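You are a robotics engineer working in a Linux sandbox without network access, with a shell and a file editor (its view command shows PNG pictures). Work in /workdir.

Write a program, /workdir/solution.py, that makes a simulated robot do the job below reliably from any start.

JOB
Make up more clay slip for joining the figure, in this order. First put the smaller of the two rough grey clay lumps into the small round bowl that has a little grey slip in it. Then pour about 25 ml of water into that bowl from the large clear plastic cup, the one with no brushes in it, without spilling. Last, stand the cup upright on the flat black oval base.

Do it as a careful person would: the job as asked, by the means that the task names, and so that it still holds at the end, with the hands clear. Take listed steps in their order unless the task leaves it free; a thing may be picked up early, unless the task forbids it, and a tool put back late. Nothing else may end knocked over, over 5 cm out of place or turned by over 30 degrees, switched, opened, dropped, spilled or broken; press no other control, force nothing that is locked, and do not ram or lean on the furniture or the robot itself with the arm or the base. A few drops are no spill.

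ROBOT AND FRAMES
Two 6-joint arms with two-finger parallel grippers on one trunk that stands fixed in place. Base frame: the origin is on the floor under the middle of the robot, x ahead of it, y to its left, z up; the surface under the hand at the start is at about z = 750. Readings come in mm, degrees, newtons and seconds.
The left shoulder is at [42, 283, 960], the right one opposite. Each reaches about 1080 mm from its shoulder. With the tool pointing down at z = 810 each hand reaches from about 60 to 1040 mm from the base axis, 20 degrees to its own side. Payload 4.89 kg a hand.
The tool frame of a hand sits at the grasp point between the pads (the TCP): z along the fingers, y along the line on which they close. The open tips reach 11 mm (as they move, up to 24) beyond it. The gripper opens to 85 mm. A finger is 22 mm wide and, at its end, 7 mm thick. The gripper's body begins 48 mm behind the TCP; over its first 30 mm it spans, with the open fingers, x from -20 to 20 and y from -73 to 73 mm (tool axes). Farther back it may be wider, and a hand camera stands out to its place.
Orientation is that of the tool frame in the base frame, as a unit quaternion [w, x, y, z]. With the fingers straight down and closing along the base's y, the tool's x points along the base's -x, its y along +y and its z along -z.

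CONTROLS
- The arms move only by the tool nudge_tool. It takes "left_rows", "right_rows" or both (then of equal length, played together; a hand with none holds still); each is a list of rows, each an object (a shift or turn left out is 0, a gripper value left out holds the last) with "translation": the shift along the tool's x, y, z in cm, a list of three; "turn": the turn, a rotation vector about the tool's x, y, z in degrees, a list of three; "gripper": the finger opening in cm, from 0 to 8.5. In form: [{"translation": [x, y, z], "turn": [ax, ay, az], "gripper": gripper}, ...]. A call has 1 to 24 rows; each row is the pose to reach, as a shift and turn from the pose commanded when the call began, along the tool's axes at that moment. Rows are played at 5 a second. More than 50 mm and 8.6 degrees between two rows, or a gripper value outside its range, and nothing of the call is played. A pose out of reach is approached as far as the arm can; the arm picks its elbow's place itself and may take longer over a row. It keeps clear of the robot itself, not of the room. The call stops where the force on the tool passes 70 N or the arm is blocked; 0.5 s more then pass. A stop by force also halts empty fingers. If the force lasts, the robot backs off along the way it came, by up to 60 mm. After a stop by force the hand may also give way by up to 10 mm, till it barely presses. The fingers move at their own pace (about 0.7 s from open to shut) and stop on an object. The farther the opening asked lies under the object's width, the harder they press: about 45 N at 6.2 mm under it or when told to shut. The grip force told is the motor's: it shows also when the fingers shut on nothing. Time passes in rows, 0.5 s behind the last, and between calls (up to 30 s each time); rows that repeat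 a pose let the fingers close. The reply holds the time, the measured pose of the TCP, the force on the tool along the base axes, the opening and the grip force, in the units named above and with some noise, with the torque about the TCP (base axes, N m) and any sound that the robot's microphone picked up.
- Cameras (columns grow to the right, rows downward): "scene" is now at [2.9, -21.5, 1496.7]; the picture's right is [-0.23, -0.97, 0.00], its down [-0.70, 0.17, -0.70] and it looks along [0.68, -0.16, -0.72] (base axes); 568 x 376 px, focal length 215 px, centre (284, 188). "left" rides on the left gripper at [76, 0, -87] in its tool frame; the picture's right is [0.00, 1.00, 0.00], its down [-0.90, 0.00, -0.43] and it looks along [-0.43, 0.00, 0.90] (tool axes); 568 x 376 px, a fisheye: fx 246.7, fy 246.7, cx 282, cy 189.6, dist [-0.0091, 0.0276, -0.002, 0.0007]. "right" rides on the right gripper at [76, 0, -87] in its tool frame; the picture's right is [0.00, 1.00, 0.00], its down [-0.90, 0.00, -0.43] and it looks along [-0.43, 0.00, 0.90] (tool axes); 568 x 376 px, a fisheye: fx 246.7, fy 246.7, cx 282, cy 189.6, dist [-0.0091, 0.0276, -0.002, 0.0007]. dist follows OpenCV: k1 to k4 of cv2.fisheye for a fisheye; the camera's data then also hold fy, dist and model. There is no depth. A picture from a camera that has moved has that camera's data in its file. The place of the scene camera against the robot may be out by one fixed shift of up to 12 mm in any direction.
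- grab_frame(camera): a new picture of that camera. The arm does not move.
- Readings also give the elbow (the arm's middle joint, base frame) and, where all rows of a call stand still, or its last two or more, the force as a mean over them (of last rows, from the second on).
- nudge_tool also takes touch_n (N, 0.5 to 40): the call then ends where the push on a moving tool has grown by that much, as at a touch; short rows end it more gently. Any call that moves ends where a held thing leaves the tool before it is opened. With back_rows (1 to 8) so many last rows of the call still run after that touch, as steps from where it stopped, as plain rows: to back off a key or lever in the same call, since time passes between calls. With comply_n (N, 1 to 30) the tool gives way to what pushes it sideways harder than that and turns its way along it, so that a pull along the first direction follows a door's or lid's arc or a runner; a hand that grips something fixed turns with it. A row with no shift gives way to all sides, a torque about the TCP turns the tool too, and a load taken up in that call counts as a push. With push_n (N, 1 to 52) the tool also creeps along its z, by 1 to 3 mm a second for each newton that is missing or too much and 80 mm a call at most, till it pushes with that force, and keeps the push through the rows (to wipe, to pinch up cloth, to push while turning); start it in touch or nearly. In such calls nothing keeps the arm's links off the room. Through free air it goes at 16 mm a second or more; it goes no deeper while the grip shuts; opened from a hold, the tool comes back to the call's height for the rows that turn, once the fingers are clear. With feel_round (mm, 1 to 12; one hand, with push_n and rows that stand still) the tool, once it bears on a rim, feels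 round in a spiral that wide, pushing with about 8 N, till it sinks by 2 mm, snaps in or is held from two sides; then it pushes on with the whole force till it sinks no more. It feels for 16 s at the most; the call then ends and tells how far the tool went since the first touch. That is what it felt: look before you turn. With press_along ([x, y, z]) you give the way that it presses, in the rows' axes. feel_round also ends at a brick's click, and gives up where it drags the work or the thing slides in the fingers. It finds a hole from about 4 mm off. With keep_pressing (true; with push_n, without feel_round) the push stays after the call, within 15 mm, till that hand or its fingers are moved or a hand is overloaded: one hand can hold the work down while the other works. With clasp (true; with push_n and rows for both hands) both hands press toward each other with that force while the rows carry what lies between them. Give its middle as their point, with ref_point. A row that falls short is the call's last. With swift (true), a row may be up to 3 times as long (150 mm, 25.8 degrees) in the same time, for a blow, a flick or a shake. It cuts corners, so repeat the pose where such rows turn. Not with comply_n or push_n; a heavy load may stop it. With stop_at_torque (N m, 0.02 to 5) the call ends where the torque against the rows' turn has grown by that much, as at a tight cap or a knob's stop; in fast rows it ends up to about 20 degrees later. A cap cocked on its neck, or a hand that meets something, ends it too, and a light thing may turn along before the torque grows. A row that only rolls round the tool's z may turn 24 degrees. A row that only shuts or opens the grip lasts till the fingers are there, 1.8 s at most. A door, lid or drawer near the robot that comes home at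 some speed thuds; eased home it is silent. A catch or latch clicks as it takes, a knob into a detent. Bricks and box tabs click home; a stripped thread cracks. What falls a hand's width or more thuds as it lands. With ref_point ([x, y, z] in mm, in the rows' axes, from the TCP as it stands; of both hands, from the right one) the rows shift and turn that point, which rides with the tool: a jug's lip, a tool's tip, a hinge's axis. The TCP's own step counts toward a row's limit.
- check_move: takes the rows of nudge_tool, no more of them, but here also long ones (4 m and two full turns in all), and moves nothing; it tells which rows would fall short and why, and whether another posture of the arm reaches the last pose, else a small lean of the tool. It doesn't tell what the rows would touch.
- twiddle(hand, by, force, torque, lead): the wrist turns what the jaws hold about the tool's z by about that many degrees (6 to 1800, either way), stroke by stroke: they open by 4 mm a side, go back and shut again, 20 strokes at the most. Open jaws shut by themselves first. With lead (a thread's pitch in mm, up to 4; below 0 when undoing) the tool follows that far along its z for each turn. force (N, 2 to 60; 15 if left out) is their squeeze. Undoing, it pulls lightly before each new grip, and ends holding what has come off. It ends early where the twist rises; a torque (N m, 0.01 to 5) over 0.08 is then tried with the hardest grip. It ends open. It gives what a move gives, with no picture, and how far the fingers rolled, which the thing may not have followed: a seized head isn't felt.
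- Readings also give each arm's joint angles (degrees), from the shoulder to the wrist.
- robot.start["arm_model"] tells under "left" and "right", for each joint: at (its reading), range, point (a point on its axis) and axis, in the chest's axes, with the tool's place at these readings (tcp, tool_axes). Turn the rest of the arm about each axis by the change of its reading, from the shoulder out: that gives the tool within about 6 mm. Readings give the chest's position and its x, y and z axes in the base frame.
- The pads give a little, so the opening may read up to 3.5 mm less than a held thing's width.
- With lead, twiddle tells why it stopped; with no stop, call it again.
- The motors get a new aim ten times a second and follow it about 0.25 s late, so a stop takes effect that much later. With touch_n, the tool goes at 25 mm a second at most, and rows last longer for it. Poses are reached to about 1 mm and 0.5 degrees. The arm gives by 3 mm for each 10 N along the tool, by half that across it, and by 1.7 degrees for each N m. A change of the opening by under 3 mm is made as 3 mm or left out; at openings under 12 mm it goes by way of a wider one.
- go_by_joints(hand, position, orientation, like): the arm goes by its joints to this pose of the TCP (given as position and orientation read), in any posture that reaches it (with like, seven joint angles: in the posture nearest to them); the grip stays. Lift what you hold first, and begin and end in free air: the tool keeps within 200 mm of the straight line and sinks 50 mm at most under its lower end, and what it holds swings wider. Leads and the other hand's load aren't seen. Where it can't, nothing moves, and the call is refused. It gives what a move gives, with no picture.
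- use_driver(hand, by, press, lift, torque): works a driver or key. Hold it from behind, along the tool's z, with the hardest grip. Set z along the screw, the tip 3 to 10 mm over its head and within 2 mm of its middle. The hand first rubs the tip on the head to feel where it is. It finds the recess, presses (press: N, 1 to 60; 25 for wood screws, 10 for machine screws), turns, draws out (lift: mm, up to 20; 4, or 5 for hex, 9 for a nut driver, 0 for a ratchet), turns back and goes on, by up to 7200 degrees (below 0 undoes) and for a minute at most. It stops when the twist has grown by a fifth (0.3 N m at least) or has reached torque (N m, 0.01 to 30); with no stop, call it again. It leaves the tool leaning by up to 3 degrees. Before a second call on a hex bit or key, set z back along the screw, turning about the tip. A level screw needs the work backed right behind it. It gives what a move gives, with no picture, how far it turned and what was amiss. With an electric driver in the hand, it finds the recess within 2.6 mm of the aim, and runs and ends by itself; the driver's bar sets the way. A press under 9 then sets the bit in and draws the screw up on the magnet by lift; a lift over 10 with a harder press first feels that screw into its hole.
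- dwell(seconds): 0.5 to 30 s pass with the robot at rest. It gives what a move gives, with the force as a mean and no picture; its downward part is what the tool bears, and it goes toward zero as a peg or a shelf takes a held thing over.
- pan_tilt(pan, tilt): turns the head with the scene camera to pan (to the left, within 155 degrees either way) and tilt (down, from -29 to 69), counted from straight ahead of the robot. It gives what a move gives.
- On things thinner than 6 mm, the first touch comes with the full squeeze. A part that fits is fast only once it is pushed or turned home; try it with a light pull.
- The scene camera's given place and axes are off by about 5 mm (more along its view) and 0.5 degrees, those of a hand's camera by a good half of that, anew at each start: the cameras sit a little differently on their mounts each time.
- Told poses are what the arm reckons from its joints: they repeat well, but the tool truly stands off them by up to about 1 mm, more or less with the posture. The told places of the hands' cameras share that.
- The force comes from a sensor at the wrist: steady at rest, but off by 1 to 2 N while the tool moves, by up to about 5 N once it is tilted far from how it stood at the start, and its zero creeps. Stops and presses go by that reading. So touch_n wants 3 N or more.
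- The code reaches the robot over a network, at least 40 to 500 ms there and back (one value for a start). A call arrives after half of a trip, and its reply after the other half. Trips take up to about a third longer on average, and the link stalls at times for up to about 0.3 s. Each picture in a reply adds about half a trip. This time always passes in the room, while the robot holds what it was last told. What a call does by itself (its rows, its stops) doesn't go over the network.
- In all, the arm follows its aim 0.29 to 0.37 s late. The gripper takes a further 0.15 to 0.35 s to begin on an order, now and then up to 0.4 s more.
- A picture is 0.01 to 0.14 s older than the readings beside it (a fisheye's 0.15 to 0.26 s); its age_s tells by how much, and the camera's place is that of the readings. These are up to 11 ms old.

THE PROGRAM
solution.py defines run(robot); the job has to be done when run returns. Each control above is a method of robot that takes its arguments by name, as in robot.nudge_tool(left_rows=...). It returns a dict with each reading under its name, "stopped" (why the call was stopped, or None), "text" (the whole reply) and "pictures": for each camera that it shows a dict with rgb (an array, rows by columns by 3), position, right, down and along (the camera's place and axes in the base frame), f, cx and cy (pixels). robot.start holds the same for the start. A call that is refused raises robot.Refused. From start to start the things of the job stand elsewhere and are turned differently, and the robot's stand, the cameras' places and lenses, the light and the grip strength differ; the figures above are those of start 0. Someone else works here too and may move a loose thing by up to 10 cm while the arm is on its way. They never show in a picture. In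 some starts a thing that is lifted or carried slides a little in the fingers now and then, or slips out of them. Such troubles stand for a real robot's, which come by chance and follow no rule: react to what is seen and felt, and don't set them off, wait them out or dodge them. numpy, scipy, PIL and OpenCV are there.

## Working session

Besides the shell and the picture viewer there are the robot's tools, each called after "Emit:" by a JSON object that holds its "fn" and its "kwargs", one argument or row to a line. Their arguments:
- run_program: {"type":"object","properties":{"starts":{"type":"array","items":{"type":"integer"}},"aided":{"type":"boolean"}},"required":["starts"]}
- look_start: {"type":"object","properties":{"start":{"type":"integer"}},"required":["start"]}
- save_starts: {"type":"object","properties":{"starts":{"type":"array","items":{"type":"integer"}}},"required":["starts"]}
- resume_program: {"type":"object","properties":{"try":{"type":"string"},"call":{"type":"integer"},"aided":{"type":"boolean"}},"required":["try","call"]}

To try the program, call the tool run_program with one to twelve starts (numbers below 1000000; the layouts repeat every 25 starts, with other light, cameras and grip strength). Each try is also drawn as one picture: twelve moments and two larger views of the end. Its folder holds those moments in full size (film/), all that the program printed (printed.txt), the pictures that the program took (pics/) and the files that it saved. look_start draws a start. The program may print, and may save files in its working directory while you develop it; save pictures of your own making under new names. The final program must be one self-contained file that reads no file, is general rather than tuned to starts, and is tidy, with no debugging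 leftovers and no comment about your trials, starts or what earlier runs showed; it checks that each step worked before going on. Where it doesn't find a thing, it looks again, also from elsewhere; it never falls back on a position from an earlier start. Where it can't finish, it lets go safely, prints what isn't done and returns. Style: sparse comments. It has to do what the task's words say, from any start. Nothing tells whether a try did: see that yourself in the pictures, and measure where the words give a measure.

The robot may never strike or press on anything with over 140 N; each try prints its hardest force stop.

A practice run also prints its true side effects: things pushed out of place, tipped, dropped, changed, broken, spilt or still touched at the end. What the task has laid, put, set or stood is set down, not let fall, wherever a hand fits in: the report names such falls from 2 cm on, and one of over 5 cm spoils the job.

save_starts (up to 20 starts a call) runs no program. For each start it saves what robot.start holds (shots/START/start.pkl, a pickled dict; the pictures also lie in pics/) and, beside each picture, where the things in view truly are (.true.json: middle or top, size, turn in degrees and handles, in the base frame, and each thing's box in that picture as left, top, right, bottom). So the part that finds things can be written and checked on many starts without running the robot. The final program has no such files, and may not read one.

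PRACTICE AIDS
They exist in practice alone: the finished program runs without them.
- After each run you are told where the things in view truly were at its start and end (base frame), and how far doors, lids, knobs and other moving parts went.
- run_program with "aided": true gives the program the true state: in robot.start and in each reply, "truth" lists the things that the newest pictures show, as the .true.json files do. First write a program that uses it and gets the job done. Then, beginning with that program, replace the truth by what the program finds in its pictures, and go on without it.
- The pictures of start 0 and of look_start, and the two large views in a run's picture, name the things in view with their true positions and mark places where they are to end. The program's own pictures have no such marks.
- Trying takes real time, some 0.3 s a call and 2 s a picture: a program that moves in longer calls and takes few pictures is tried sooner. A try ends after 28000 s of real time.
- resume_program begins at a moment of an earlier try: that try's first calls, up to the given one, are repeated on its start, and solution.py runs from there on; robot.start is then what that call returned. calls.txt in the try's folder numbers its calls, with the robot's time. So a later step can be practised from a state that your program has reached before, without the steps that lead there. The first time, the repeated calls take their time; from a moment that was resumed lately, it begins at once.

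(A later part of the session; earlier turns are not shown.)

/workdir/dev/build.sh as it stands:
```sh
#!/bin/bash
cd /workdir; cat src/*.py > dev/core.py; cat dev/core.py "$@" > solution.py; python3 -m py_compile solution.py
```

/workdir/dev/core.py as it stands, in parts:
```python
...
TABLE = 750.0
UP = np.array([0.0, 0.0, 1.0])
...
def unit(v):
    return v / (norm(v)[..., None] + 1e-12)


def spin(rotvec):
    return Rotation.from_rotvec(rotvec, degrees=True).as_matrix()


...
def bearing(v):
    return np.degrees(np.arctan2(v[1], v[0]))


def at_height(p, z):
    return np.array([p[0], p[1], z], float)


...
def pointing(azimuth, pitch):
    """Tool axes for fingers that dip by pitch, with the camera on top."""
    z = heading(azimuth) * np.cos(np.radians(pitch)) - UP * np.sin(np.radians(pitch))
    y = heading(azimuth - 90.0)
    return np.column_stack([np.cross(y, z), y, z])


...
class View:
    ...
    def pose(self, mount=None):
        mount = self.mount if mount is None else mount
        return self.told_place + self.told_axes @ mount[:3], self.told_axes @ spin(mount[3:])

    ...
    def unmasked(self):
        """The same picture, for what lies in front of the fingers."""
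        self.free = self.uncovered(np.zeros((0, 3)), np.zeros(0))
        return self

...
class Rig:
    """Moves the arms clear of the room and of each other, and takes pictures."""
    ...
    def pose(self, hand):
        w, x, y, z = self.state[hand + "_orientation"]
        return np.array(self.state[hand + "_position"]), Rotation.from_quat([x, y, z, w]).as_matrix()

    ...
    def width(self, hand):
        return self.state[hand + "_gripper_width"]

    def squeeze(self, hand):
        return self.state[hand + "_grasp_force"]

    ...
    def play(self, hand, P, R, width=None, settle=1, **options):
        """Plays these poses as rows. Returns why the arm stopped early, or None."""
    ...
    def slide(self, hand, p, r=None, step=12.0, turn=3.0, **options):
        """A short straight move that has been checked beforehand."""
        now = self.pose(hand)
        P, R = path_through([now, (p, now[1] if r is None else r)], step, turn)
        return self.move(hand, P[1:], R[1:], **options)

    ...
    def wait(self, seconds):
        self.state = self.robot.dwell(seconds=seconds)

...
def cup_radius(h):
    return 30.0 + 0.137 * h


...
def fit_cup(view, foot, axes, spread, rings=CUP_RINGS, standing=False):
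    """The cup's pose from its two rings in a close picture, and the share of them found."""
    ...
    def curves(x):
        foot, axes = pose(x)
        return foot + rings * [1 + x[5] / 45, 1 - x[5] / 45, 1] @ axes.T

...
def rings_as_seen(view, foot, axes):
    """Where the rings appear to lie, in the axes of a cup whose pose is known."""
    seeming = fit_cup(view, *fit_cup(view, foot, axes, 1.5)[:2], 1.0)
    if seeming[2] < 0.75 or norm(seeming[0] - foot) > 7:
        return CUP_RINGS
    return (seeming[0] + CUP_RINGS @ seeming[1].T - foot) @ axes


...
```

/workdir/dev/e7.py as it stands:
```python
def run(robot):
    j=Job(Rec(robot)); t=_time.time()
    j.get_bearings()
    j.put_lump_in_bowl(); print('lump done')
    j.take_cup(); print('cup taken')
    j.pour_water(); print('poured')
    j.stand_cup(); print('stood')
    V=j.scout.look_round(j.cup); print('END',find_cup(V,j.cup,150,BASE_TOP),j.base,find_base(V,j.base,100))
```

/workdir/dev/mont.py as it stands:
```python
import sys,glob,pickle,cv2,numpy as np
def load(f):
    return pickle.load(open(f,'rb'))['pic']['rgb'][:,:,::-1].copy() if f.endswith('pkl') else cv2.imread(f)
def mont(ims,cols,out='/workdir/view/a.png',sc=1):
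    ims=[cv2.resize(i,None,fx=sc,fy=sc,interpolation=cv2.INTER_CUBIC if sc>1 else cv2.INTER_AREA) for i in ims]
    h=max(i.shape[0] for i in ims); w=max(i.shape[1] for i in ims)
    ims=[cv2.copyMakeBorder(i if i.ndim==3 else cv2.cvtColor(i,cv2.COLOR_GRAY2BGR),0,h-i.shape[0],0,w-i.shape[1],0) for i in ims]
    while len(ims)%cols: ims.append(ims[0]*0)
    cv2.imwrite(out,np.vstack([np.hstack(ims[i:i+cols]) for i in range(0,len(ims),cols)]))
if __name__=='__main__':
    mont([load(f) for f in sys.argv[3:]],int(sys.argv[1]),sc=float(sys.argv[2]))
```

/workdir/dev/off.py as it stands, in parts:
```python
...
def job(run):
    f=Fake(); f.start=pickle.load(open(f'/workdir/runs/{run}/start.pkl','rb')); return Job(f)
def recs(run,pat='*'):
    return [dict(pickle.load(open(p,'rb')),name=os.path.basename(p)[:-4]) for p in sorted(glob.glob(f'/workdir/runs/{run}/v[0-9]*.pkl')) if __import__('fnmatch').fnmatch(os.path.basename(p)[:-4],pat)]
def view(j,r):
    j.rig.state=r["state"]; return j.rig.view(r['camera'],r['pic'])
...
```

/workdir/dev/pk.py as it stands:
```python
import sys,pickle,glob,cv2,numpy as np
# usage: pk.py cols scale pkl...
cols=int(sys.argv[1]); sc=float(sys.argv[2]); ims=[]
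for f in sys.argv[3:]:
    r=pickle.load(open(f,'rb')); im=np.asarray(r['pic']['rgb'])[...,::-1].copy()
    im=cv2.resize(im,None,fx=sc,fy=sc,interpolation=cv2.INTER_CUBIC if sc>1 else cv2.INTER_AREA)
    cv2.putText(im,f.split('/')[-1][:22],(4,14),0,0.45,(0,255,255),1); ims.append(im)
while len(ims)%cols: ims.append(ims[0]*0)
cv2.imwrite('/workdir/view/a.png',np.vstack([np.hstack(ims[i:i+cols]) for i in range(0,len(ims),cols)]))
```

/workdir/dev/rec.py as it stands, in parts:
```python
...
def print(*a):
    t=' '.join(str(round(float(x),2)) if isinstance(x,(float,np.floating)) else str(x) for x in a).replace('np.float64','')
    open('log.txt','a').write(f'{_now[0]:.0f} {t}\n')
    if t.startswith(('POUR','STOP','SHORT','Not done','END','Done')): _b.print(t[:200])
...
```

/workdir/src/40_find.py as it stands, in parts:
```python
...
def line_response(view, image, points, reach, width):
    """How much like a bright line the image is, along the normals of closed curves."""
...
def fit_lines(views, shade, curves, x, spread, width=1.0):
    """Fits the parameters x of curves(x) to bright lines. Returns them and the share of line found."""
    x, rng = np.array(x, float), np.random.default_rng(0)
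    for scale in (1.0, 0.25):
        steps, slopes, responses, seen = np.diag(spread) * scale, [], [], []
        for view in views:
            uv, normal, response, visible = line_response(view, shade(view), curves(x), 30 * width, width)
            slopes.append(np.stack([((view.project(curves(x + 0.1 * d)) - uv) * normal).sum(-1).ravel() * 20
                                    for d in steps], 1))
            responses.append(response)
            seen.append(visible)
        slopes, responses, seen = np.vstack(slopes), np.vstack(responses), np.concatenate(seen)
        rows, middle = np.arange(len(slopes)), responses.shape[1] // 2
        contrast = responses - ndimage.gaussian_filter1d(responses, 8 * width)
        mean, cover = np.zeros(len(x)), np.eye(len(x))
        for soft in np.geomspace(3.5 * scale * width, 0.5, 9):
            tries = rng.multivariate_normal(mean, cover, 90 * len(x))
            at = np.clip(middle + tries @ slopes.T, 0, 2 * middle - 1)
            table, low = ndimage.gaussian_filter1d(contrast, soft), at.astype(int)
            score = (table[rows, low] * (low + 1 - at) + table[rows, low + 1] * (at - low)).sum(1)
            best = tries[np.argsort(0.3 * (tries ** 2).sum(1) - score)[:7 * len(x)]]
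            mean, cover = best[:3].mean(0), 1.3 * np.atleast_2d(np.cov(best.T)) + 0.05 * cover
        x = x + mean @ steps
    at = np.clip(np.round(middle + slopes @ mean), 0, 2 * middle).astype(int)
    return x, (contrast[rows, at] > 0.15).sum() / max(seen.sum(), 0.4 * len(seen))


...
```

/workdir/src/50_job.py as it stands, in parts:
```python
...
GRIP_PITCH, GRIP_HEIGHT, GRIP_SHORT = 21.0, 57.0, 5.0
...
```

```bash
cd /workdir; sed -n '/lump done/,$p' runs/014_start2/log.txt | cut -c1-170; echo; sed -n '/lump done/,$p' runs/014_start11/log.txt | cut -c1-170
```

```text
104 lump done
113 grasp 10.4 right 39 [  3. -44.]
126 reach 3 False [ 0.01 -1.48  0.83] 0.98
130 reach 2 False [0.42 0.3  0.55] 0.9
132 reach 1 False [0.01 0.02 0.76] 0.95
134 reach 0 False [-0.17 -0.11  0.35] 0.97
139 STOP 138.8 stopped in row 5 (right hand): the held thing left the tool; the commanded pose is now the measured one
140 squeeze 73.0 73.6 1.1
144 squeeze 71.5 72.3 5.9
147   watch 0.52 [ 12.4   3.  -58.5] [-2.1 -0.8] 8.2
147   watch 0.89 [ -4.9   0.6 -67.7] [9.7 0.6] 8.2
150 cup taken
150 pour plan 8.22 ((42.70158492014862), -60, 0)
165   watch 0.99 [ -4.4   0.1 -67.7] [9.5 0.8] 8.1
165 water 20 82.5 0.42
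167   watch 1.0 [ -4.4   0.6 -68.5] [9.6 0.8] 8.6
167 water 14 84.0 0.56
172 bowl 29.31 [591.67 277.83 790.  ] [591.94 277.36 790.  ]
175 bowl 53.31 [591.94 277.36 790.  ] [591.79 276.73 790.  ]
194   watch 1.0 [ -4.1   0.3 -68.2] [9.6 0.8] 7.7
194 water 20 67.0 0.46
197   watch 1.0 [ -4.3   0.4 -68.2] [9.6 0.7] 7.5
197 water 14 68.5 0.55
197 POUR 67.3 extra 0.5 full 83.2 poured 15.5 -> 0.4
203 bowl 30.8 [591.79 276.73 790.  ] [592.04 277.56 790.  ]
206 bowl 54.8 [592.04 277.56 790.  ] [591.85 276.78 790.  ]
226   watch 0.55 [ -6.7   0.2 -66.3] [8.3 1. ] 11.6
226   watch 0.7 [ 14.8  -6.1 -76.2] [-3.8  7.3] 11.6
226   watch 0.99 [ 25.4  -8.9 -82.7] [-7.4  6.2] 11.6
226 water 20 63.5 0.19
229   watch 0.99 [ 24.9  -9.4 -82.9] [-7.2  6.4] 12.1
229 water 14 66.9 0.16
231   watch 0.99 [ 25.3  -8.9 -82.8] [-7.4  6.1] 12.1
231 water 8 63.9 0.14
234   watch 0.99 [ 25.3  -9.3 -82.7] [-7.5  6.4] 11.9
234 water 17 67.8 0.19
236   watch 0.99 [ 25.4  -9.1 -82.4] [-7.4  6.3] 12.0
236 water 11 65.9 0.15

108 lump done
118 grasp 0.3 right -89 [-137.  -76.]
132 reach 3 False [-1.55  0.72  0.12] 0.96
136 reach 2 False [-0.19  0.23  0.29] 0.95
138 reach 1 False [-0.27 -0.22  0.06] 0.9
140 reach 0 False [-0.04 -0.15 -0.04] 0.9
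145 squeeze 73.0 74.7 7.7
147   watch 0.88 [  7.9  -2.2 -60.2] [-0.7 -0. ] 7.4
150 cup taken
150 pour plan 10.59 ((-18.183583066408442), -60, 0)
162   watch 0.98 [  7.3  -1.5 -61. ] [-0.9  0.6] 6.6
162 water 20 92.5 0.49
164   watch 0.94 [  7.2  -1.8 -61.1] [-0.8  0.8] 7.2
164 water 14 92.3 0.52
169 bowl 27.95 [ 614.72 -717.23  790.  ] [ 612.24 -718.82  790.  ]
172 bowl 51.95 [ 612.24 -718.82  790.  ] [ 611.82 -718.15  790.  ]
191   watch 0.96 [  7.9  -1.8 -61. ] [-1.2  0.7] 7.0
191 water 20 67.9 0.45
194   watch 0.94 [  7.5  -1.4 -61.1] [-1.   0.7] 6.9
194 water 14 67.8 0.55
194 POUR 66.0 extra 0.5 full 92.4 poured 24.5 -> -0.9
194 poured
199 past oval base [  66.15 -885.2   759.  ] None
203 past oval base [  66.15 -885.2   759.  ] None
208 past oval base [  66.15 -885.2   759.  ] None
212 past oval base [  66.15 -885.2   759.  ] None
218 past oval base [  66.15 -885.2   759.  ] None
225 past oval base [  66.15 -885.2   759.  ] None
```

```bash
cd /workdir; ls runs/014_start11 | grep -E "pour_to|past" ; ls runs/014_start2 | grep -E "pour_to|watch" | tr '\n' ' '; python3 dev/pk.py 3 0.9 runs/014_start11/*pour_to* runs/014_start11/*past*
```

```text
v031_r_pour_to-pour_water.pkl
v032_r_pour_to-pour_water.pkl
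v033_r_pour_to-pour_water.pkl
v036_r_look_past_cup-stand_cup.pkl
v037_r_look_past_cup-stand_cup.pkl
v038_r_look_past_cup-stand_cup.pkl
v039_r_look_past_cup-stand_cup.pkl
v040_r_look_past_cup-stand_cup.pkl
v041_r_look_past_cup-stand_cup.pkl
v028_r_watch_cup-take_cup.pkl v029_r_watch_cup-take_cup.pkl v030_r_watch_cup-measure_water.pkl v031_r_watch_cup-measure_water.pkl v032_r_pour_to-pour_water.pkl v033_r_pour_to-pour_water.pkl v034_r_pour_to-pour_water.pkl v035_r_watch_cup-measure_water.pkl v036_r_watch_cup-measure_water.pkl v037_r_pour_to-pour_water.pkl v038_r_pour_to-pour_water.pkl v039_r_pour_to-pour_water.pkl v040_r_watch_cup-measure_water.pkl v041_r_watch_cup-measure_water.pkl v042_r_watch_cup-measure_water.pkl v043_r_watch_cup-measure_water.pkl v044_r_watch_cup-measure_water.pkl v045_r_watch_cup-measure_water.pkl v046_r_watch_cup-measure_water.pkl 
```

View /workdir/view/a.png

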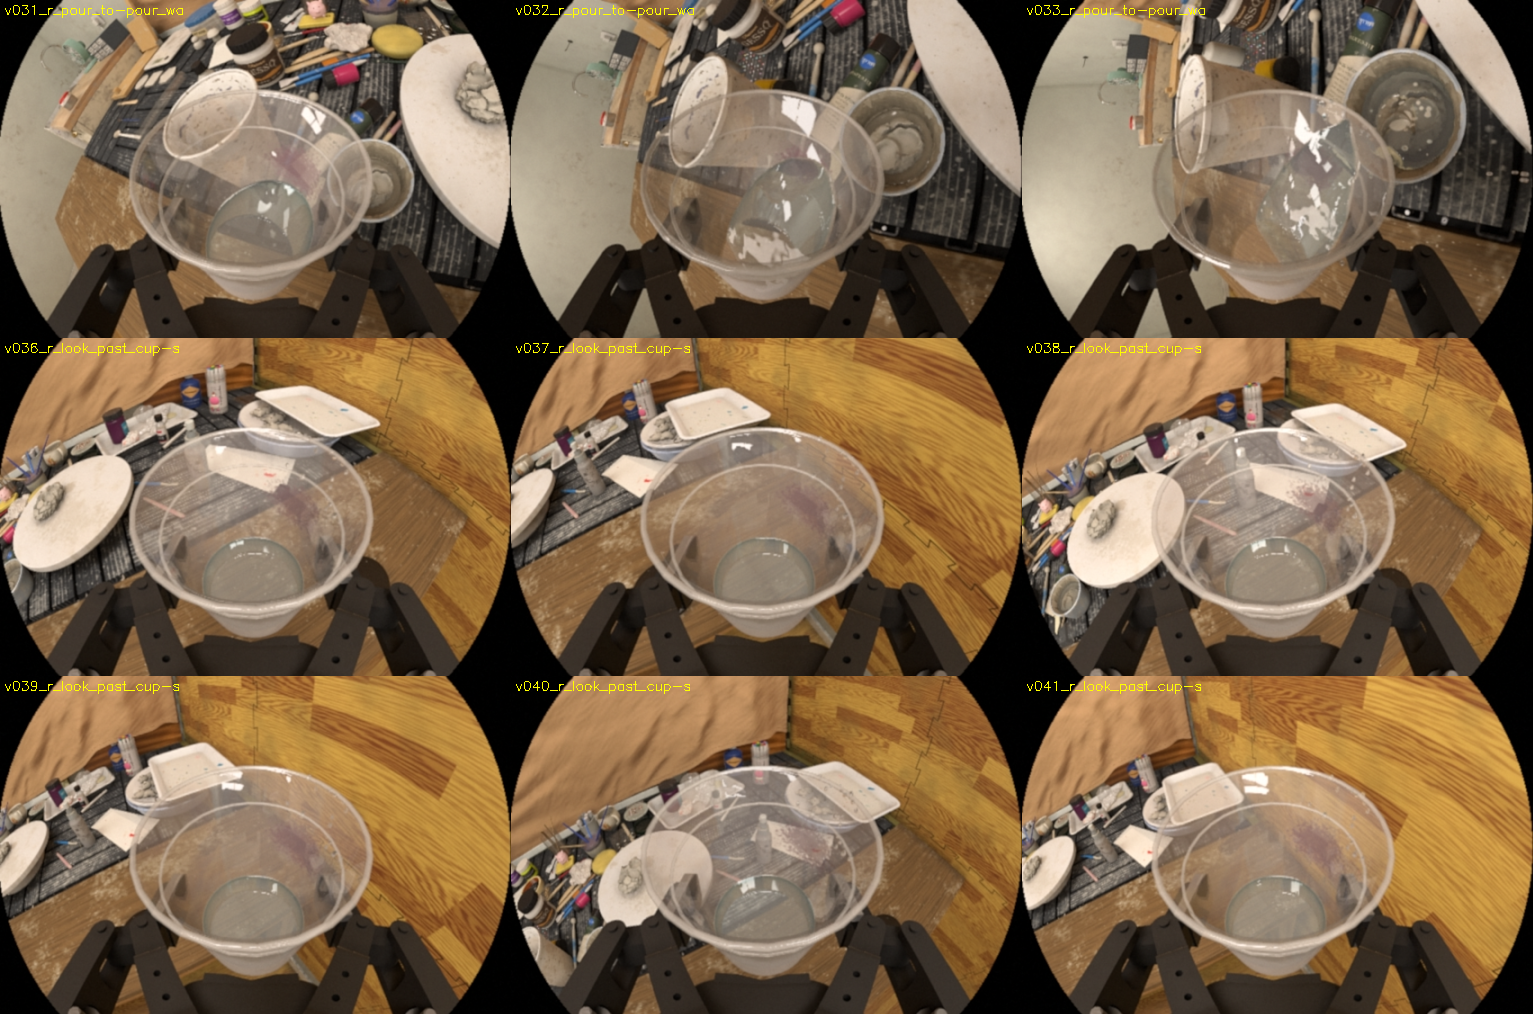

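```bash
cd /workdir; cat > dev/crop.py <<'E'
import sys,pickle,cv2,numpy as np
# usage: crop.py cols scale x0 y0 x1 y1 pkl...
cols=int(sys.argv[1]); sc=float(sys.argv[2]); x0,y0,x1,y1=map(int,sys.argv[3:7]); ims=[]
for f in sys.argv[7:]:
    r=pickle.load(open(f,'rb')); im=np.asarray(r['pic']['rgb'])[y0:y1,x0:x1,::-1].copy()
    im=cv2.resize(im,None,fx=sc,fy=sc,interpolation=cv2.INTER_CUBIC)
    cv2.putText(im,f.split('/')[-2]+' '+f.split('/')[-1][:12],(4,14),0,0.45,(0,255,255),1); ims.append(im)
while len(ims)%cols: ims.append(ims[0]*0)
cv2.imwrite('/workdir/view/a.png',np.vstack([np.hstack(ims[i:i+cols]) for i in range(0,len(ims),cols)]))
E
python3 dev/crop.py 2 2.4 270 20 568 290 runs/014_start11/v03[23]* runs/014_start2/v03[49]*
```

```text
(no output)
```

View /workdir/view/a.png

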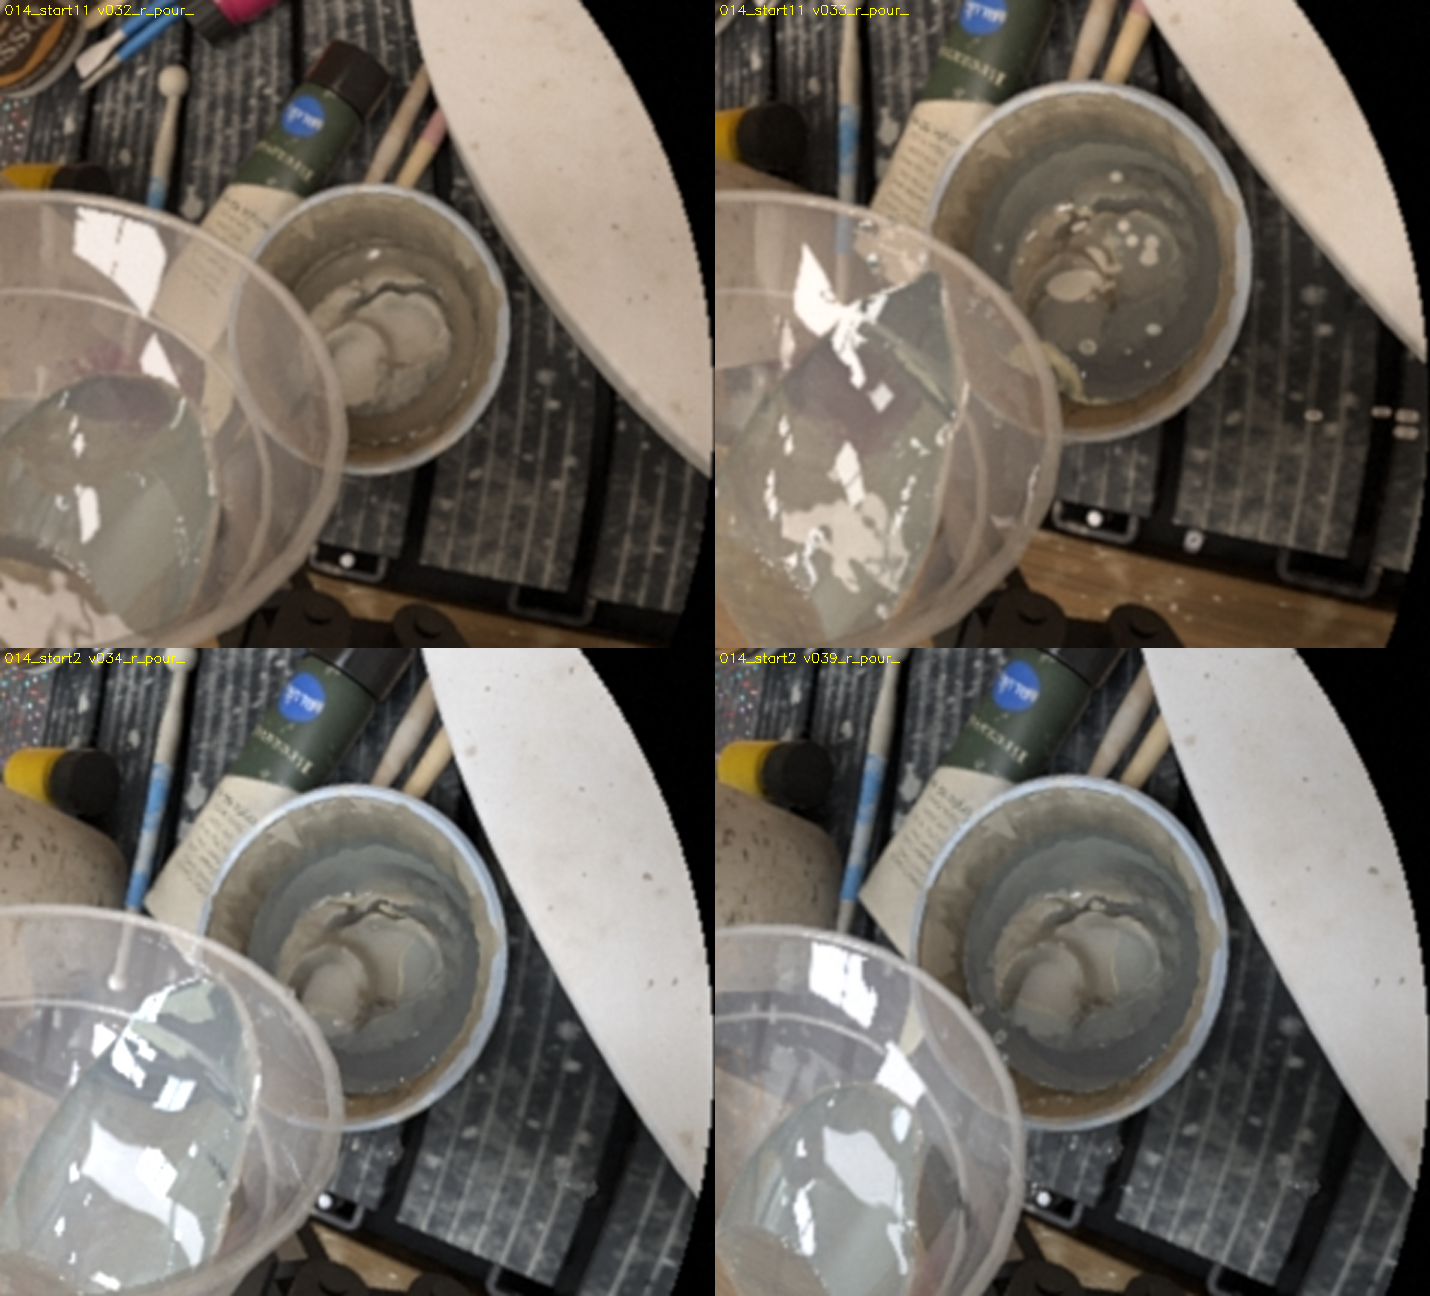

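```bash
cd /workdir/dev; cat > t18.py <<'E'
from off import *
run='014_start2'; h='right'
j=job(run); m,cup=pickle.load(open(f'm_011_start2.pkl','rb'))
for k in m: j.rig.mounts[k][:]=m[k]
hold=None
for r in recs(run)[26:41]:
    st=r['state']; v=view(j,r).unmasked(); p,R=j.rig.pose(h); r0=pointing(0,GRIP_PITCH)@R.T
    if hold is None:
        B=spin(UP*bearing(R[:,2])); foot=at_height(fit_cup(v,at_height(cup,TABLE),B,3.0,standing=True)[0],TABLE)
        rings=rings_as_seen(v,foot,B); hold=((foot-p)@R,R.T@B)
    best=None
    for sp in (2,4,7):
        f,a,s=fit_cup(v,p+R@hold[0],R@hold[1],sp,rings); f,a,s=fit_cup(v,f,a,1.0,rings)
        if s>.8: hold=((f-p)@R,R.T@a); break
    grip=(p-f)@a
    print(r['name'][:12],st['time'],st['right_gripper_width'],st['right_grasp_force'],st['right_contact_force'],round(s,2),'tcp in cup',grip,'axis',r0@a[:,2]*57.3)
E
python3 t18.py; cd ..; python3 dev/crop.py 3 1.0 0 0 568 376 runs/014_start2/v02[79]* runs/014_start2/v03[789]* runs/014_start2/v043*
```

```text
v027_r_reach 134.2 85.3 0.0 [-2.3, -3.1, -2.0] 0.98 tcp in cup [-4.59 -0.05 59.13] axis [ 0.06 -0.23 57.3 ]
v028_r_watch 146.7 72.8 8.2 [-1.7, -2.5, -3.6] 0.9 tcp in cup [-6.88 -1.11 67.72] axis [ 9.83  0.61 56.45]
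v029_r_watch 146.7 72.8 8.2 [-1.7, -2.5, -3.6] 0.9 tcp in cup [-6.86 -1.09 67.73] axis [ 9.88  0.57 56.44]
v030_r_watch 164.8 72.8 8.1 [-1.2, -2.0, -2.8] 0.99 tcp in cup [-7.19 -0.82 67.69] axis [ 9.57  0.75 56.49]
v031_r_watch 167.1 72.8 8.6 [-1.2, -2.1, -2.7] 1.0 tcp in cup [-7.2  -1.3  68.04] axis [ 9.55  0.74 56.49]
v032_r_pour_ 172.2 72.8 8.3 [-1.4, -1.1, -1.9] 0.98 tcp in cup [-6.95 -0.76 68.13] axis [ 9.75  0.66 56.46]
v033_r_pour_ 175.1 72.8 7.9 [-1.5, -0.7, -1.4] 0.89 tcp in cup [-7.33 -0.58 68.71] axis [10.    0.94 56.41]
v034_r_pour_ 185.7 72.8 8.5 [-1.7, -0.1, -1.4] 0.8 tcp in cup [-6.72 -0.83 68.31] axis [ 9.62 -0.03 56.49]
v035_r_watch 194.5 72.8 7.7 [-0.9, -2.8, -2.3] 1.0 tcp in cup [-7.38 -1.01 67.74] axis [ 9.64  0.76 56.48]
v036_r_watch 197.1 72.8 7.5 [-1.6, -1.9, -2.8] 1.0 tcp in cup [-7.28 -1.01 67.91] axis [ 9.65  0.63 56.48]
v037_r_pour_ 203.2 68.4 27.4 [-1.1, -1.1, -1.8] 0.99 tcp in cup [-10.85  -0.95  75.2 ] axis [ 0.86  3.08 57.21]Traceback (most recent call last):
  File "/workdir/dev/t18.py", line 13, in <module>
    f,a,s=fit_cup(v,p+R@hold[0],R@hold[1],sp,rings); f,a,s=fit_cup(v,f,a,1.0,rings)
          ~~~~~~~^^^^^^^^^^^^^^^^^^^^^^^^^^^^^^^^^^
  File "/workdir/dev/core.py", line 887, in fit_cup
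    x, share = fit_lines([view], lambda v: v.light, curves, np.zeros(6), spreads,
               ~~~~~~~~~^^^^^^^^^^^^^^^^^^^^^^^^^^^^^^^^^^^^^^^^^^^^^^^^^^^^^^^^^
                         np.clip(220 / norm(view.place - pivot), 1, 2))
                         ^^^^^^^^^^^^^^^^^^^^^^^^^^^^^^^^^^^^^^^^^^^^^^
  File "/workdir/dev/core.py", line 744, in fit_lines
    score = (table[rows, low] * (low + 1 - at) + table[rows, low + 1] * (at - low)).sum(1)
                                                 ~~~~~^^^^^^^^^^^^^^^
IndexError: index 240 is out of bounds for axis 1 with size 240
```

```bash
cd /workdir; python3 - <<'E'
s=open('src/40_find.py').read()
s=s.replace("line_response(view, shade(view), curves(x), 30 * width, width)","line_response(view, shade(view), curves(x), int(30 * width), width)")
open('src/40_find.py','w').write(s)
E
bash dev/build.sh dev/rec.py dev/e7.py; cd dev; python3 t18.py | tail -5; cd ..; python3 dev/crop.py 3 1.15 60 60 500 376 runs/014_start2/v02[79]* runs/014_start2/v03[679]* runs/014_start2/v043*
```

```text
v037_r_pour_ 203.2 68.4 27.4 [-1.1, -1.1, -1.8] 0.99 tcp in cup [-11.05  -0.9   75.57] axis [ 0.9   3.56 57.18]
v038_r_pour_ 206.1 73.3 9.0 [-1.5, -0.6, -1.3] 0.72 tcp in cup [-6.66 -3.61 77.64] axis [-0.03  3.42 57.2 ]
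v039_r_pour_ 216.8 73.3 10.1 [-1.4, 0.1, -0.6] 0.78 tcp in cup [-7.14 -2.27 77.59] axis [ 1.51  3.83 57.15]
v040_r_watch 225.5 74.1 11.6 [-1.0, -2.2, -2.6] 0.99 tcp in cup [-14.73   0.17  85.9 ] axis [-7.18  6.24 56.5 ]
v041_r_watch 225.5 74.1 11.6 [-1.0, -2.2, -2.6] 0.99 tcp in cup [-14.73   0.16  85.79] axis [-7.15  6.37 56.49]
```

View /workdir/view/a.png

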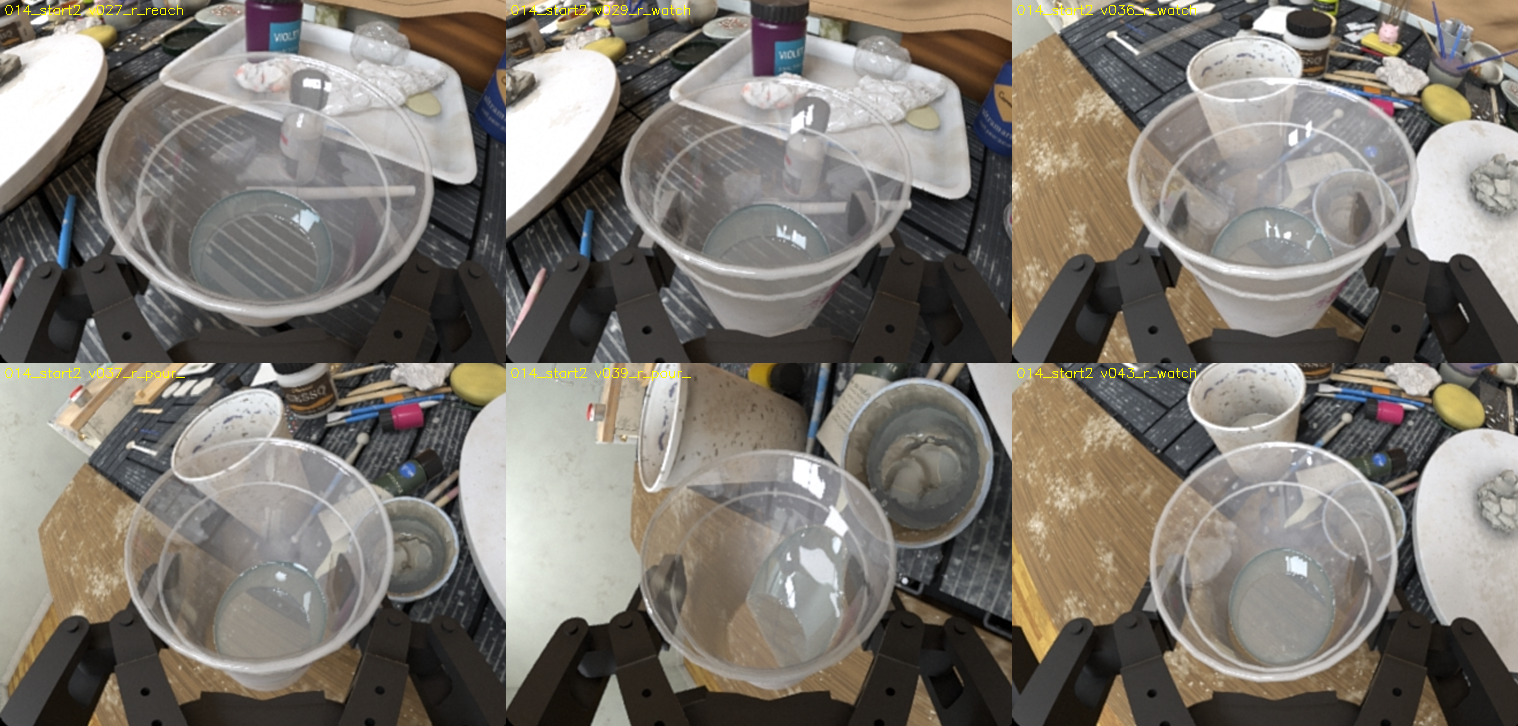

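```bash
cd /workdir
awk '$2>130 && $2<210' runs/014_start2/calls.txt | tr '\n' ';'; cat > dev/e8.py <<'E'
def run(robot):
    st=robot.start; print('END',st['time'],st['right_gripper_width'],st['right_grasp_force'])
E
bash dev/build.sh dev/rec.py dev/e8.py
```

```text
69 132.3 s nudge_tool;70 132.3 s grab_frame;71 134.2 s nudge_tool;72 134.3 s grab_frame;73 136.6 s nudge_tool;74 138.8 s nudge_tool;75 140.4 s dwell;76 142.3 s nudge_tool;77 144.2 s nudge_tool;78 146.7 s nudge_tool;79 146.8 s grab_frame;80 147.0 s grab_frame;81 150.2 s nudge_tool;82 153.7 s nudge_tool;83 159.2 s nudge_tool;84 161.7 s nudge_tool;85 164.8 s nudge_tool;86 164.9 s grab_frame;87 167.1 s nudge_tool;88 167.2 s grab_frame;89 169.3 s nudge_tool;90 172.2 s nudge_tool;91 172.3 s grab_frame;92 175.1 s nudge_tool;93 175.2 s grab_frame;94 177.2 s nudge_tool;95 181.1 s nudge_tool;96 185.7 s dwell;97 185.8 s grab_frame;98 191.4 s nudge_tool;99 194.5 s nudge_tool;100 194.6 s grab_frame;101 197.1 s nudge_tool;102 197.1 s grab_frame;103 199.2 s nudge_tool;104 203.2 s nudge_tool;105 203.3 s grab_frame;106 206.1 s nudge_tool;107 206.2 s grab_frame;108 208.2 s nudge_tool;
```

Emit:
{"fn": "resume_program", "kwargs": {
  "try": "014_start2",
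  "call": 107
}}

```text
start 2: the program ran to its end; ended at 206 s after 0 calls; force stops 0; side effects: water cup tipped; water cup broken; water cup is still touched; picture: runs/015_start2/film.png
truly, at the start (base frame, mm): small clay lump middle [632.0, 72.0, 820.0]; slip bowl middle [593.0, 277.0, 770.0], turned -90.0 degrees; clear water cup middle [780.0, -148.0, 804.0], turned -142.0 degrees; black oval base middle [344.0, -139.0, 754.0], turned 43.0 degrees; spray button middle [635.0, -141.0, 876.0], slid to -0.0 (shut 0.0, open 6.0); big clay lump middle [702.0, 157.0, 821.0]; clay-crusted tub middle [600.0, 426.0, 812.0], turned -50.0 degrees; blue paint tube middle [648.0, 322.0, 761.0], turned -36.0 degrees; turntable plate middle [686.0, 115.0, 804.0], turned to -0.0 degrees (shut 0.0, open 360.0); pink-tipped stick middle [666.0, 263.0, 754.0], turned -31.0 degrees; grey wooden stick middle [675.0, 272.0, 754.0], turned -26.0 degrees; small spray bottle middle [635.0, -141.0, 807.0], turned -90.0 degrees; cream plastic smoother middle [572.0, 340.0, 751.0], turned -6.0 degrees; blue ball tool middle [646.0, 379.0, 756.0], turned 176.0 degrees; lid middle [657.0, 414.0, 764.0], turned -16.0 degrees; lid middle [745.0, 354.0, 764.0], turned -150.0 degrees
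truly, at the end (base frame, mm): small clay lump middle [592.0, 277.0, 764.0]; slip bowl middle [593.0, 277.0, 770.0], turned -90.0 degrees; clear water cup middle [515.0, 304.0, 853.0], turned -134.0 degrees; black oval base middle [344.0, -139.0, 754.0], turned 43.0 degrees; cream plastic smoother middle [572.0, 340.0, 751.0], turned -6.0 degrees; clay-crusted tub middle [600.0, 426.0, 812.0], turned -50.0 degrees; blue paint tube middle [648.0, 322.0, 761.0], turned -36.0 degrees; pink-tipped stick middle [666.0, 263.0, 754.0], turned -31.0 degrees; grey wooden stick middle [675.0, 272.0, 754.0], turned -26.0 degrees; blue ball tool middle [646.0, 379.0, 756.0], turned 176.0 degrees; lid middle [657.0, 414.0, 764.0], turned -16.0 degrees; big clay lump middle [702.0, 157.0, 821.0]; yellow paint pot middle [662.0, 436.0, 764.0], turned -16.0 degrees; turntable plate middle [686.0, 115.0, 804.0], turned to 0.1 degrees (shut 0.0, open 360.0); lid middle [745.0, 354.0, 764.0], turned -150.0 degrees; pink paint pot middle [755.0, 337.0, 764.0], turned -150.0 degrees
truly, parts that move: spray button slides from 0 (shut) to 6 (open) mm: -0 at the start, -0 to -0 on the way, -0 at the end; turntable plate turns from 0 (shut) to 360 (open) degrees: -0 at the start, -0 to 0.2 on the way, 0.1 at the end
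END 206.2 73.3 9.4
```

Emit:
{"fn": "resume_program", "kwargs": {
  "try": "014_start2",
  "call": 103
}}

```text
start 2: the program ran to its end; ended at 199 s after 0 calls; force stops 0; side effects: water cup is still touched; picture: runs/016_start2/film.png
truly, at the start (base frame, mm): small clay lump middle [632.0, 72.0, 820.0]; slip bowl middle [593.0, 277.0, 770.0], turned -90.0 degrees; clear water cup middle [780.0, -148.0, 804.0], turned -142.0 degrees; black oval base middle [344.0, -139.0, 754.0], turned 43.0 degrees; spray button middle [635.0, -141.0, 876.0], slid to -0.0 (shut 0.0, open 6.0); big clay lump middle [702.0, 157.0, 821.0]; clay-crusted tub middle [600.0, 426.0, 812.0], turned -50.0 degrees; blue paint tube middle [648.0, 322.0, 761.0], turned -36.0 degrees; turntable plate middle [686.0, 115.0, 804.0], turned to -0.0 degrees (shut 0.0, open 360.0); pink-tipped stick middle [666.0, 263.0, 754.0], turned -31.0 degrees; grey wooden stick middle [675.0, 272.0, 754.0], turned -26.0 degrees; small spray bottle middle [635.0, -141.0, 807.0], turned -90.0 degrees; cream plastic smoother middle [572.0, 340.0, 751.0], turned -6.0 degrees; blue ball tool middle [646.0, 379.0, 756.0], turned 176.0 degrees; lid middle [657.0, 414.0, 764.0], turned -16.0 degrees; lid middle [745.0, 354.0, 764.0], turned -150.0 degrees
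truly, at the end (base frame, mm): small clay lump middle [592.0, 277.0, 764.0]; slip bowl middle [593.0, 277.0, 770.0], turned -90.0 degrees; clear water cup middle [502.0, 302.0, 880.0], turned -137.0 degrees; black oval base middle [344.0, -139.0, 754.0], turned 43.0 degrees; cream plastic smoother middle [572.0, 340.0, 751.0], turned -6.0 degrees; clay-crusted tub middle [600.0, 426.0, 812.0], turned -50.0 degrees; blue paint tube middle [648.0, 322.0, 761.0], turned -36.0 degrees; pink-tipped stick middle [666.0, 263.0, 754.0], turned -31.0 degrees; blue ball tool middle [646.0, 379.0, 756.0], turned 176.0 degrees; grey wooden stick middle [675.0, 272.0, 754.0], turned -26.0 degrees; lid middle [657.0, 414.0, 764.0], turned -16.0 degrees; big clay lump middle [702.0, 157.0, 821.0]; turntable plate middle [686.0, 115.0, 804.0], turned to 0.1 degrees (shut 0.0, open 360.0); lid middle [745.0, 354.0, 764.0], turned -150.0 degrees; pink paint pot middle [755.0, 337.0, 764.0], turned -150.0 degrees; blue cone tool middle [769.0, 370.0, 754.0], turned -60.0 degrees
truly, parts that move: spray button slides from 0 (shut) to 6 (open) mm: -0 at the start, -0 to -0 on the way, -0 at the end; turntable plate turns from 0 (shut) to 360 (open) degrees: -0 at the start, -0 to 0.2 on the way, 0.1 at the end
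END 199.2 72.8 7.9
```

```bash
cd /workdir; cat > dev/e8.py <<'E'
def run(robot):
    st=dict(robot.start); st.setdefault('arm_model',None)
    class W: pass
    rig=Rig.__new__(Rig); rig.robot=robot; rig.state=robot.start; rig.make_way=lambda *a:None
    rig.move=lambda h,P,R,**o: rig.play(h,P,R,**o)
    h='right'; p0,r=rig.pose(h); fwd=unit(at_height(r[:,2],0))
    for H in (35,41,47,53,59,65,71,77):
        rig.slide(h,at_height(p0-fwd*(3 if H>62 else 0),750+H),r,step=4)
        out=[]
        w=2*cup_radius(H+10)-1.5
        for k in range(4):
            rig.grip(h,w); rig.wait(0.5); out.append((round(w,1),rig.width(h),rig.squeeze(h)))
            f=rig.squeeze(h)
            rig.grip(h,85)
            if f>6: break
            w-=1.5 if f>1 else 2
        print('END',H,round(2*cup_radius(H+10),1),out)
E
bash dev/build.sh dev/rec.py dev/e8.py
```

```text
(no output)
```

Emit:
{"fn": "resume_program", "kwargs": {
  "try": "014_start2",
  "call": 72
}}

```text
start 2: the program ran to its end; ended at 319 s after 108 calls; force stops 0; side effects: water cup broken; picture: runs/017_start2/film.png
truly, at the start (base frame, mm): small clay lump middle [632.0, 72.0, 820.0]; slip bowl middle [593.0, 277.0, 770.0], turned -90.0 degrees; clear water cup middle [780.0, -148.0, 804.0], turned -142.0 degrees; black oval base middle [344.0, -139.0, 754.0], turned 43.0 degrees; spray button middle [635.0, -141.0, 876.0], slid to -0.0 (shut 0.0, open 6.0); big clay lump middle [702.0, 157.0, 821.0]; clay-crusted tub middle [600.0, 426.0, 812.0], turned -50.0 degrees; blue paint tube middle [648.0, 322.0, 761.0], turned -36.0 degrees; turntable plate middle [686.0, 115.0, 804.0], turned to -0.0 degrees (shut 0.0, open 360.0); pink-tipped stick middle [666.0,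 263.0, 754.0], turned -31.0 degrees; grey wooden stick middle [675.0, 272.0, 754.0], turned -26.0 degrees; small spray bottle middle [635.0, -141.0, 807.0], turned -90.0 degrees; cream plastic smoother middle [572.0, 340.0, 751.0], turned -6.0 degrees; blue ball tool middle [646.0, 379.0, 756.0], turned 176.0 degrees; lid middle [657.0, 414.0, 764.0], turned -16.0 degrees; lid middle [745.0, 354.0, 764.0], turned -150.0 degrees
truly, at the end (base frame, mm): small clay lump middle [592.0, 277.0, 764.0]; slip bowl middle [593.0, 277.0, 770.0], turned -90.0 degrees; clear water cup middle [782.0, -145.0, 804.0], turned -141.0 degrees; black oval base middle [344.0, -139.0, 754.0], turned 43.0 degrees; lid middle [855.0, -122.0, 822.0], turned -162.0 degrees; small varnish bottle middle [855.0, -122.0, 788.0], turned -162.0 degrees; white pen middle [852.0, -154.0, 754.0], turned -51.0 degrees; small spray bottle middle [635.0, -141.0, 807.0], turned -90.0 degrees; blue hook tool middle [691.0, -56.0, 754.0], turned -127.0 degrees; spray button middle [635.0, -141.0, 876.0], slid to -0.0 (shut 0.0, open 6.0); fine pale blue brush middle [895.0, -87.0, 757.0], turned -74.0 degrees; blue paint tube middle [648.0, 322.0, 761.0], turned -36.0 degrees; grey tissue middle [652.0, -243.0, 750.0], its own corners [[543.0, -272.0, 750.0], [597.0, -342.0, 750.0], [761.0, -213.0, 750.0], [706.0, -144.0, 750.0]], 100% lying open; grey wooden stick middle [675.0, 272.0, 754.0], turned -26.0 degrees; pink-tipped stick middle [666.0, 263.0, 754.0], turned -31.0 degrees; paint-stained tissue middle [638.0, -228.0, 751.0], its own corners [[538.0, -237.0, 750.0], [573.0, -305.0, 751.0], [739.0, -219.0, 751.0], [704.0, -152.0, 751.0]], 100% lying open
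truly, parts that move: spray button slides from 0 (shut) to 6 (open) mm: -0 at the start, -0 to -0 on the way, -0 at the end; turntable plate turns from 0 (shut) to 360 (open) degrees: -0 at the start, -0 to 0.2 on the way, 0.1 at the end
END 35 72.3 [(70.8, 71.2, 0.1), (68.8, 69.7, 1.2), (67.3, 68.4, 3.8), (65.8, 67.1, 6.2)]
END 41 74.0 [(72.5, 72.8, 0.0), (70.5, 70.7, 0.0), (68.5, 69.7, 1.6), (67.0, 68.1, 1.5)]
END 47 75.6 [(74.1, 74.4, 0.1), (72.1, 72.3, 0.0), (70.1, 70.5, 0.0), (68.1, 68.9, 1.3)]
END 53 77.3 [(75.8, 76.4, 0.1), (73.8, 74.4, 0.0), (71.8, 72.3, 0.0), (69.8, 70.5, 0.0)]
END 59 78.9 [(77.4, 77.2, 0.0), (75.4, 75.1, 0.0), (73.4, 73.3, 0.1), (71.4, 71.2, 0.1)]
END 65 80.5 [(79.0, 79.3, 0.0), (77.0, 77.2, 0.1), (75.0, 75.1, 0.1), (73.0, 73.3, 0.0)]
END 71 82.2 [(80.7, 81.1, 0.1), (78.7, 79.3, 0.0), (76.7, 77.2, 0.1), (74.7, 75.1, 0.0)]
END 77 83.8 [(82.3, 85.3, 0.0), (80.3, 80.3, 0.1), (78.3, 78.5, 0.0), (76.3, 76.4, 0.2)]
```

```bash
cd /workdir; cat > dev/e8.py <<'E'
def bare(robot):
    rig=Rig.__new__(Rig); rig.robot=robot; rig.state=robot.start; rig.make_way=lambda *a:None
    return rig
def run(robot):
    rig=bare(robot); h='right'
    def sq(a,w,n=2):
        rig.grip(h,a); out=[rig.width(h)]
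        p,r=rig.pose(h); s=rig.play(h,[p],[r],w,settle=0); out.append((rig.width(h),rig.squeeze(h),bool(s)))
        for k in range(n): rig.wait(0.5+k*2); out.append((rig.width(h),rig.squeeze(h)))
        print('END',w,out)
    for i in range(4): sq(78.5,75.3)
    for i in range(4): sq(77.5,74.3)
    rig.grip(h,80); rig.wait(20)
    sq(77.5,74.3); rig.grip(h,85)
E
bash dev/build.sh dev/rec.py dev/e8.py
```

```text
(no output)
```

Emit:
{"fn": "resume_program", "kwargs": {
  "try": "014_start2",
  "call": 72
}}

```text
start 2: the program ran to its end; ended at 226 s after 39 calls; force stops 0; side effects: none; picture: runs/018_start2/film.png
truly, at the start (base frame, mm): small clay lump middle [632.0, 72.0, 820.0]; slip bowl middle [593.0, 277.0, 770.0], turned -90.0 degrees; clear water cup middle [780.0, -148.0, 804.0], turned -142.0 degrees; black oval base middle [344.0, -139.0, 754.0], turned 43.0 degrees; spray button middle [635.0, -141.0, 876.0], slid to -0.0 (shut 0.0, open 6.0); big clay lump middle [702.0, 157.0, 821.0]; clay-crusted tub middle [600.0, 426.0, 812.0], turned -50.0 degrees; blue paint tube middle [648.0, 322.0, 761.0], turned -36.0 degrees; turntable plate middle [686.0, 115.0, 804.0], turned to -0.0 degrees (shut 0.0, open 360.0); pink-tipped stick middle [666.0, 263.0, 754.0], turned -31.0 degrees; grey wooden stick middle [675.0, 272.0, 754.0], turned -26.0 degrees; small spray bottle middle [635.0, -141.0, 807.0], turned -90.0 degrees; cream plastic smoother middle [572.0, 340.0, 751.0], turned -6.0 degrees; blue ball tool middle [646.0, 379.0, 756.0], turned 176.0 degrees; lid middle [657.0, 414.0, 764.0], turned -16.0 degrees; lid middle [745.0, 354.0, 764.0], turned -150.0 degrees
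truly, at the end (base frame, mm): small clay lump middle [592.0, 277.0, 764.0]; slip bowl middle [593.0, 277.0, 770.0], turned -90.0 degrees; clear water cup middle [780.0, -147.0, 804.0], turned -142.0 degrees; black oval base middle [344.0, -139.0, 754.0], turned 43.0 degrees; lid middle [855.0, -122.0, 822.0], turned -162.0 degrees; small varnish bottle middle [855.0, -122.0, 788.0], turned -162.0 degrees; white pen middle [852.0, -154.0, 754.0], turned -51.0 degrees; blue hook tool middle [691.0, -56.0, 754.0], turned -127.0 degrees; small spray bottle middle [635.0, -141.0, 807.0], turned -90.0 degrees; fine pale blue brush middle [895.0, -87.0, 757.0], turned -74.0 degrees; blue paint tube middle [648.0, 322.0, 761.0], turned -36.0 degrees; grey tissue middle [652.0, -243.0, 750.0], its own corners [[543.0, -272.0, 750.0], [597.0, -342.0, 750.0], [761.0, -213.0, 750.0], [706.0, -144.0, 750.0]], 100% lying open; paint-stained tissue middle [638.0, -228.0, 751.0], its own corners [[538.0, -237.0, 750.0], [573.0, -305.0, 751.0], [739.0, -219.0, 751.0], [704.0, -152.0, 751.0]], 100% lying open; grey wooden stick middle [675.0, 272.0, 754.0], turned -26.0 degrees; pink-tipped stick middle [666.0, 263.0, 754.0], turned -31.0 degrees; big clay lump middle [702.0, 157.0, 821.0]
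truly, parts that move: spray button slides from 0 (shut) to 6 (open) mm: -0 at the start, -0 to -0 on the way, -0 at the end; turntable plate turns from 0 (shut) to 360 (open) degrees: -0 at the start, -0 to -0 on the way, -0 at the end
END 75.3 [79.3, (75.9, 2.0, False), (75.9, 1.8), (75.9, 2.0)]
END 75.3 [78.8, (75.9, 1.3, False), (75.9, 1.6), (75.9, 1.6)]
END 75.3 [79.3, (76.4, 0.7, False), (76.4, 0.9), (76.4, 0.5)]
END 75.3 [79.3, (75.9, 1.6, False), (75.9, 2.5), (75.9, 2.5)]
END 74.3 [78.8, (78.5, 0.0, True), (74.4, 0.9), (74.4, 0.5)]
END 74.3 [77.5, (74.9, 0.3, False), (74.9, 0.6), (74.9, 1.0)]
END 74.3 [77.5, (74.9, 0.4, False), (74.9, 0.6), (74.9, 0.6)]
END 74.3 [77.5, (74.9, 0.0, False), (74.9, 0.0), (74.9, 0.0)]
END 74.3 [76.7, (74.4, 1.6, False), (74.4, 1.2), (74.4, 1.6)]
```

```bash
cd /workdir; cat > dev/e8.py <<'E'
def bare(robot):
    rig=Rig.__new__(Rig); rig.robot=robot; rig.state=robot.start; rig.make_way=lambda *a:None
    return rig
def run(robot):
    rig=bare(robot); h='right'
    def sq(a,w,n=2):
        rig.grip(h,82); rig.grip(h,a); out=[rig.width(h)]
        p,r=rig.pose(h); s=rig.play(h,[p],[r],w,settle=0); out.append((rig.width(h),rig.squeeze(h),bool(s)))
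        for k in range(n): rig.wait(0.5+k*3); out.append((rig.width(h),rig.squeeze(h)))
        print('END',w,out,rig.state['right_contact_force'])
    for i in range(3): sq(77.5,74.2)
    for i in range(4): sq(76.6,73.3)
    for i in range(3): sq(85,73.3)
    rig.grip(h,85)
E
bash dev/build.sh dev/rec.py dev/e8.py
```

```text
(no output)
```

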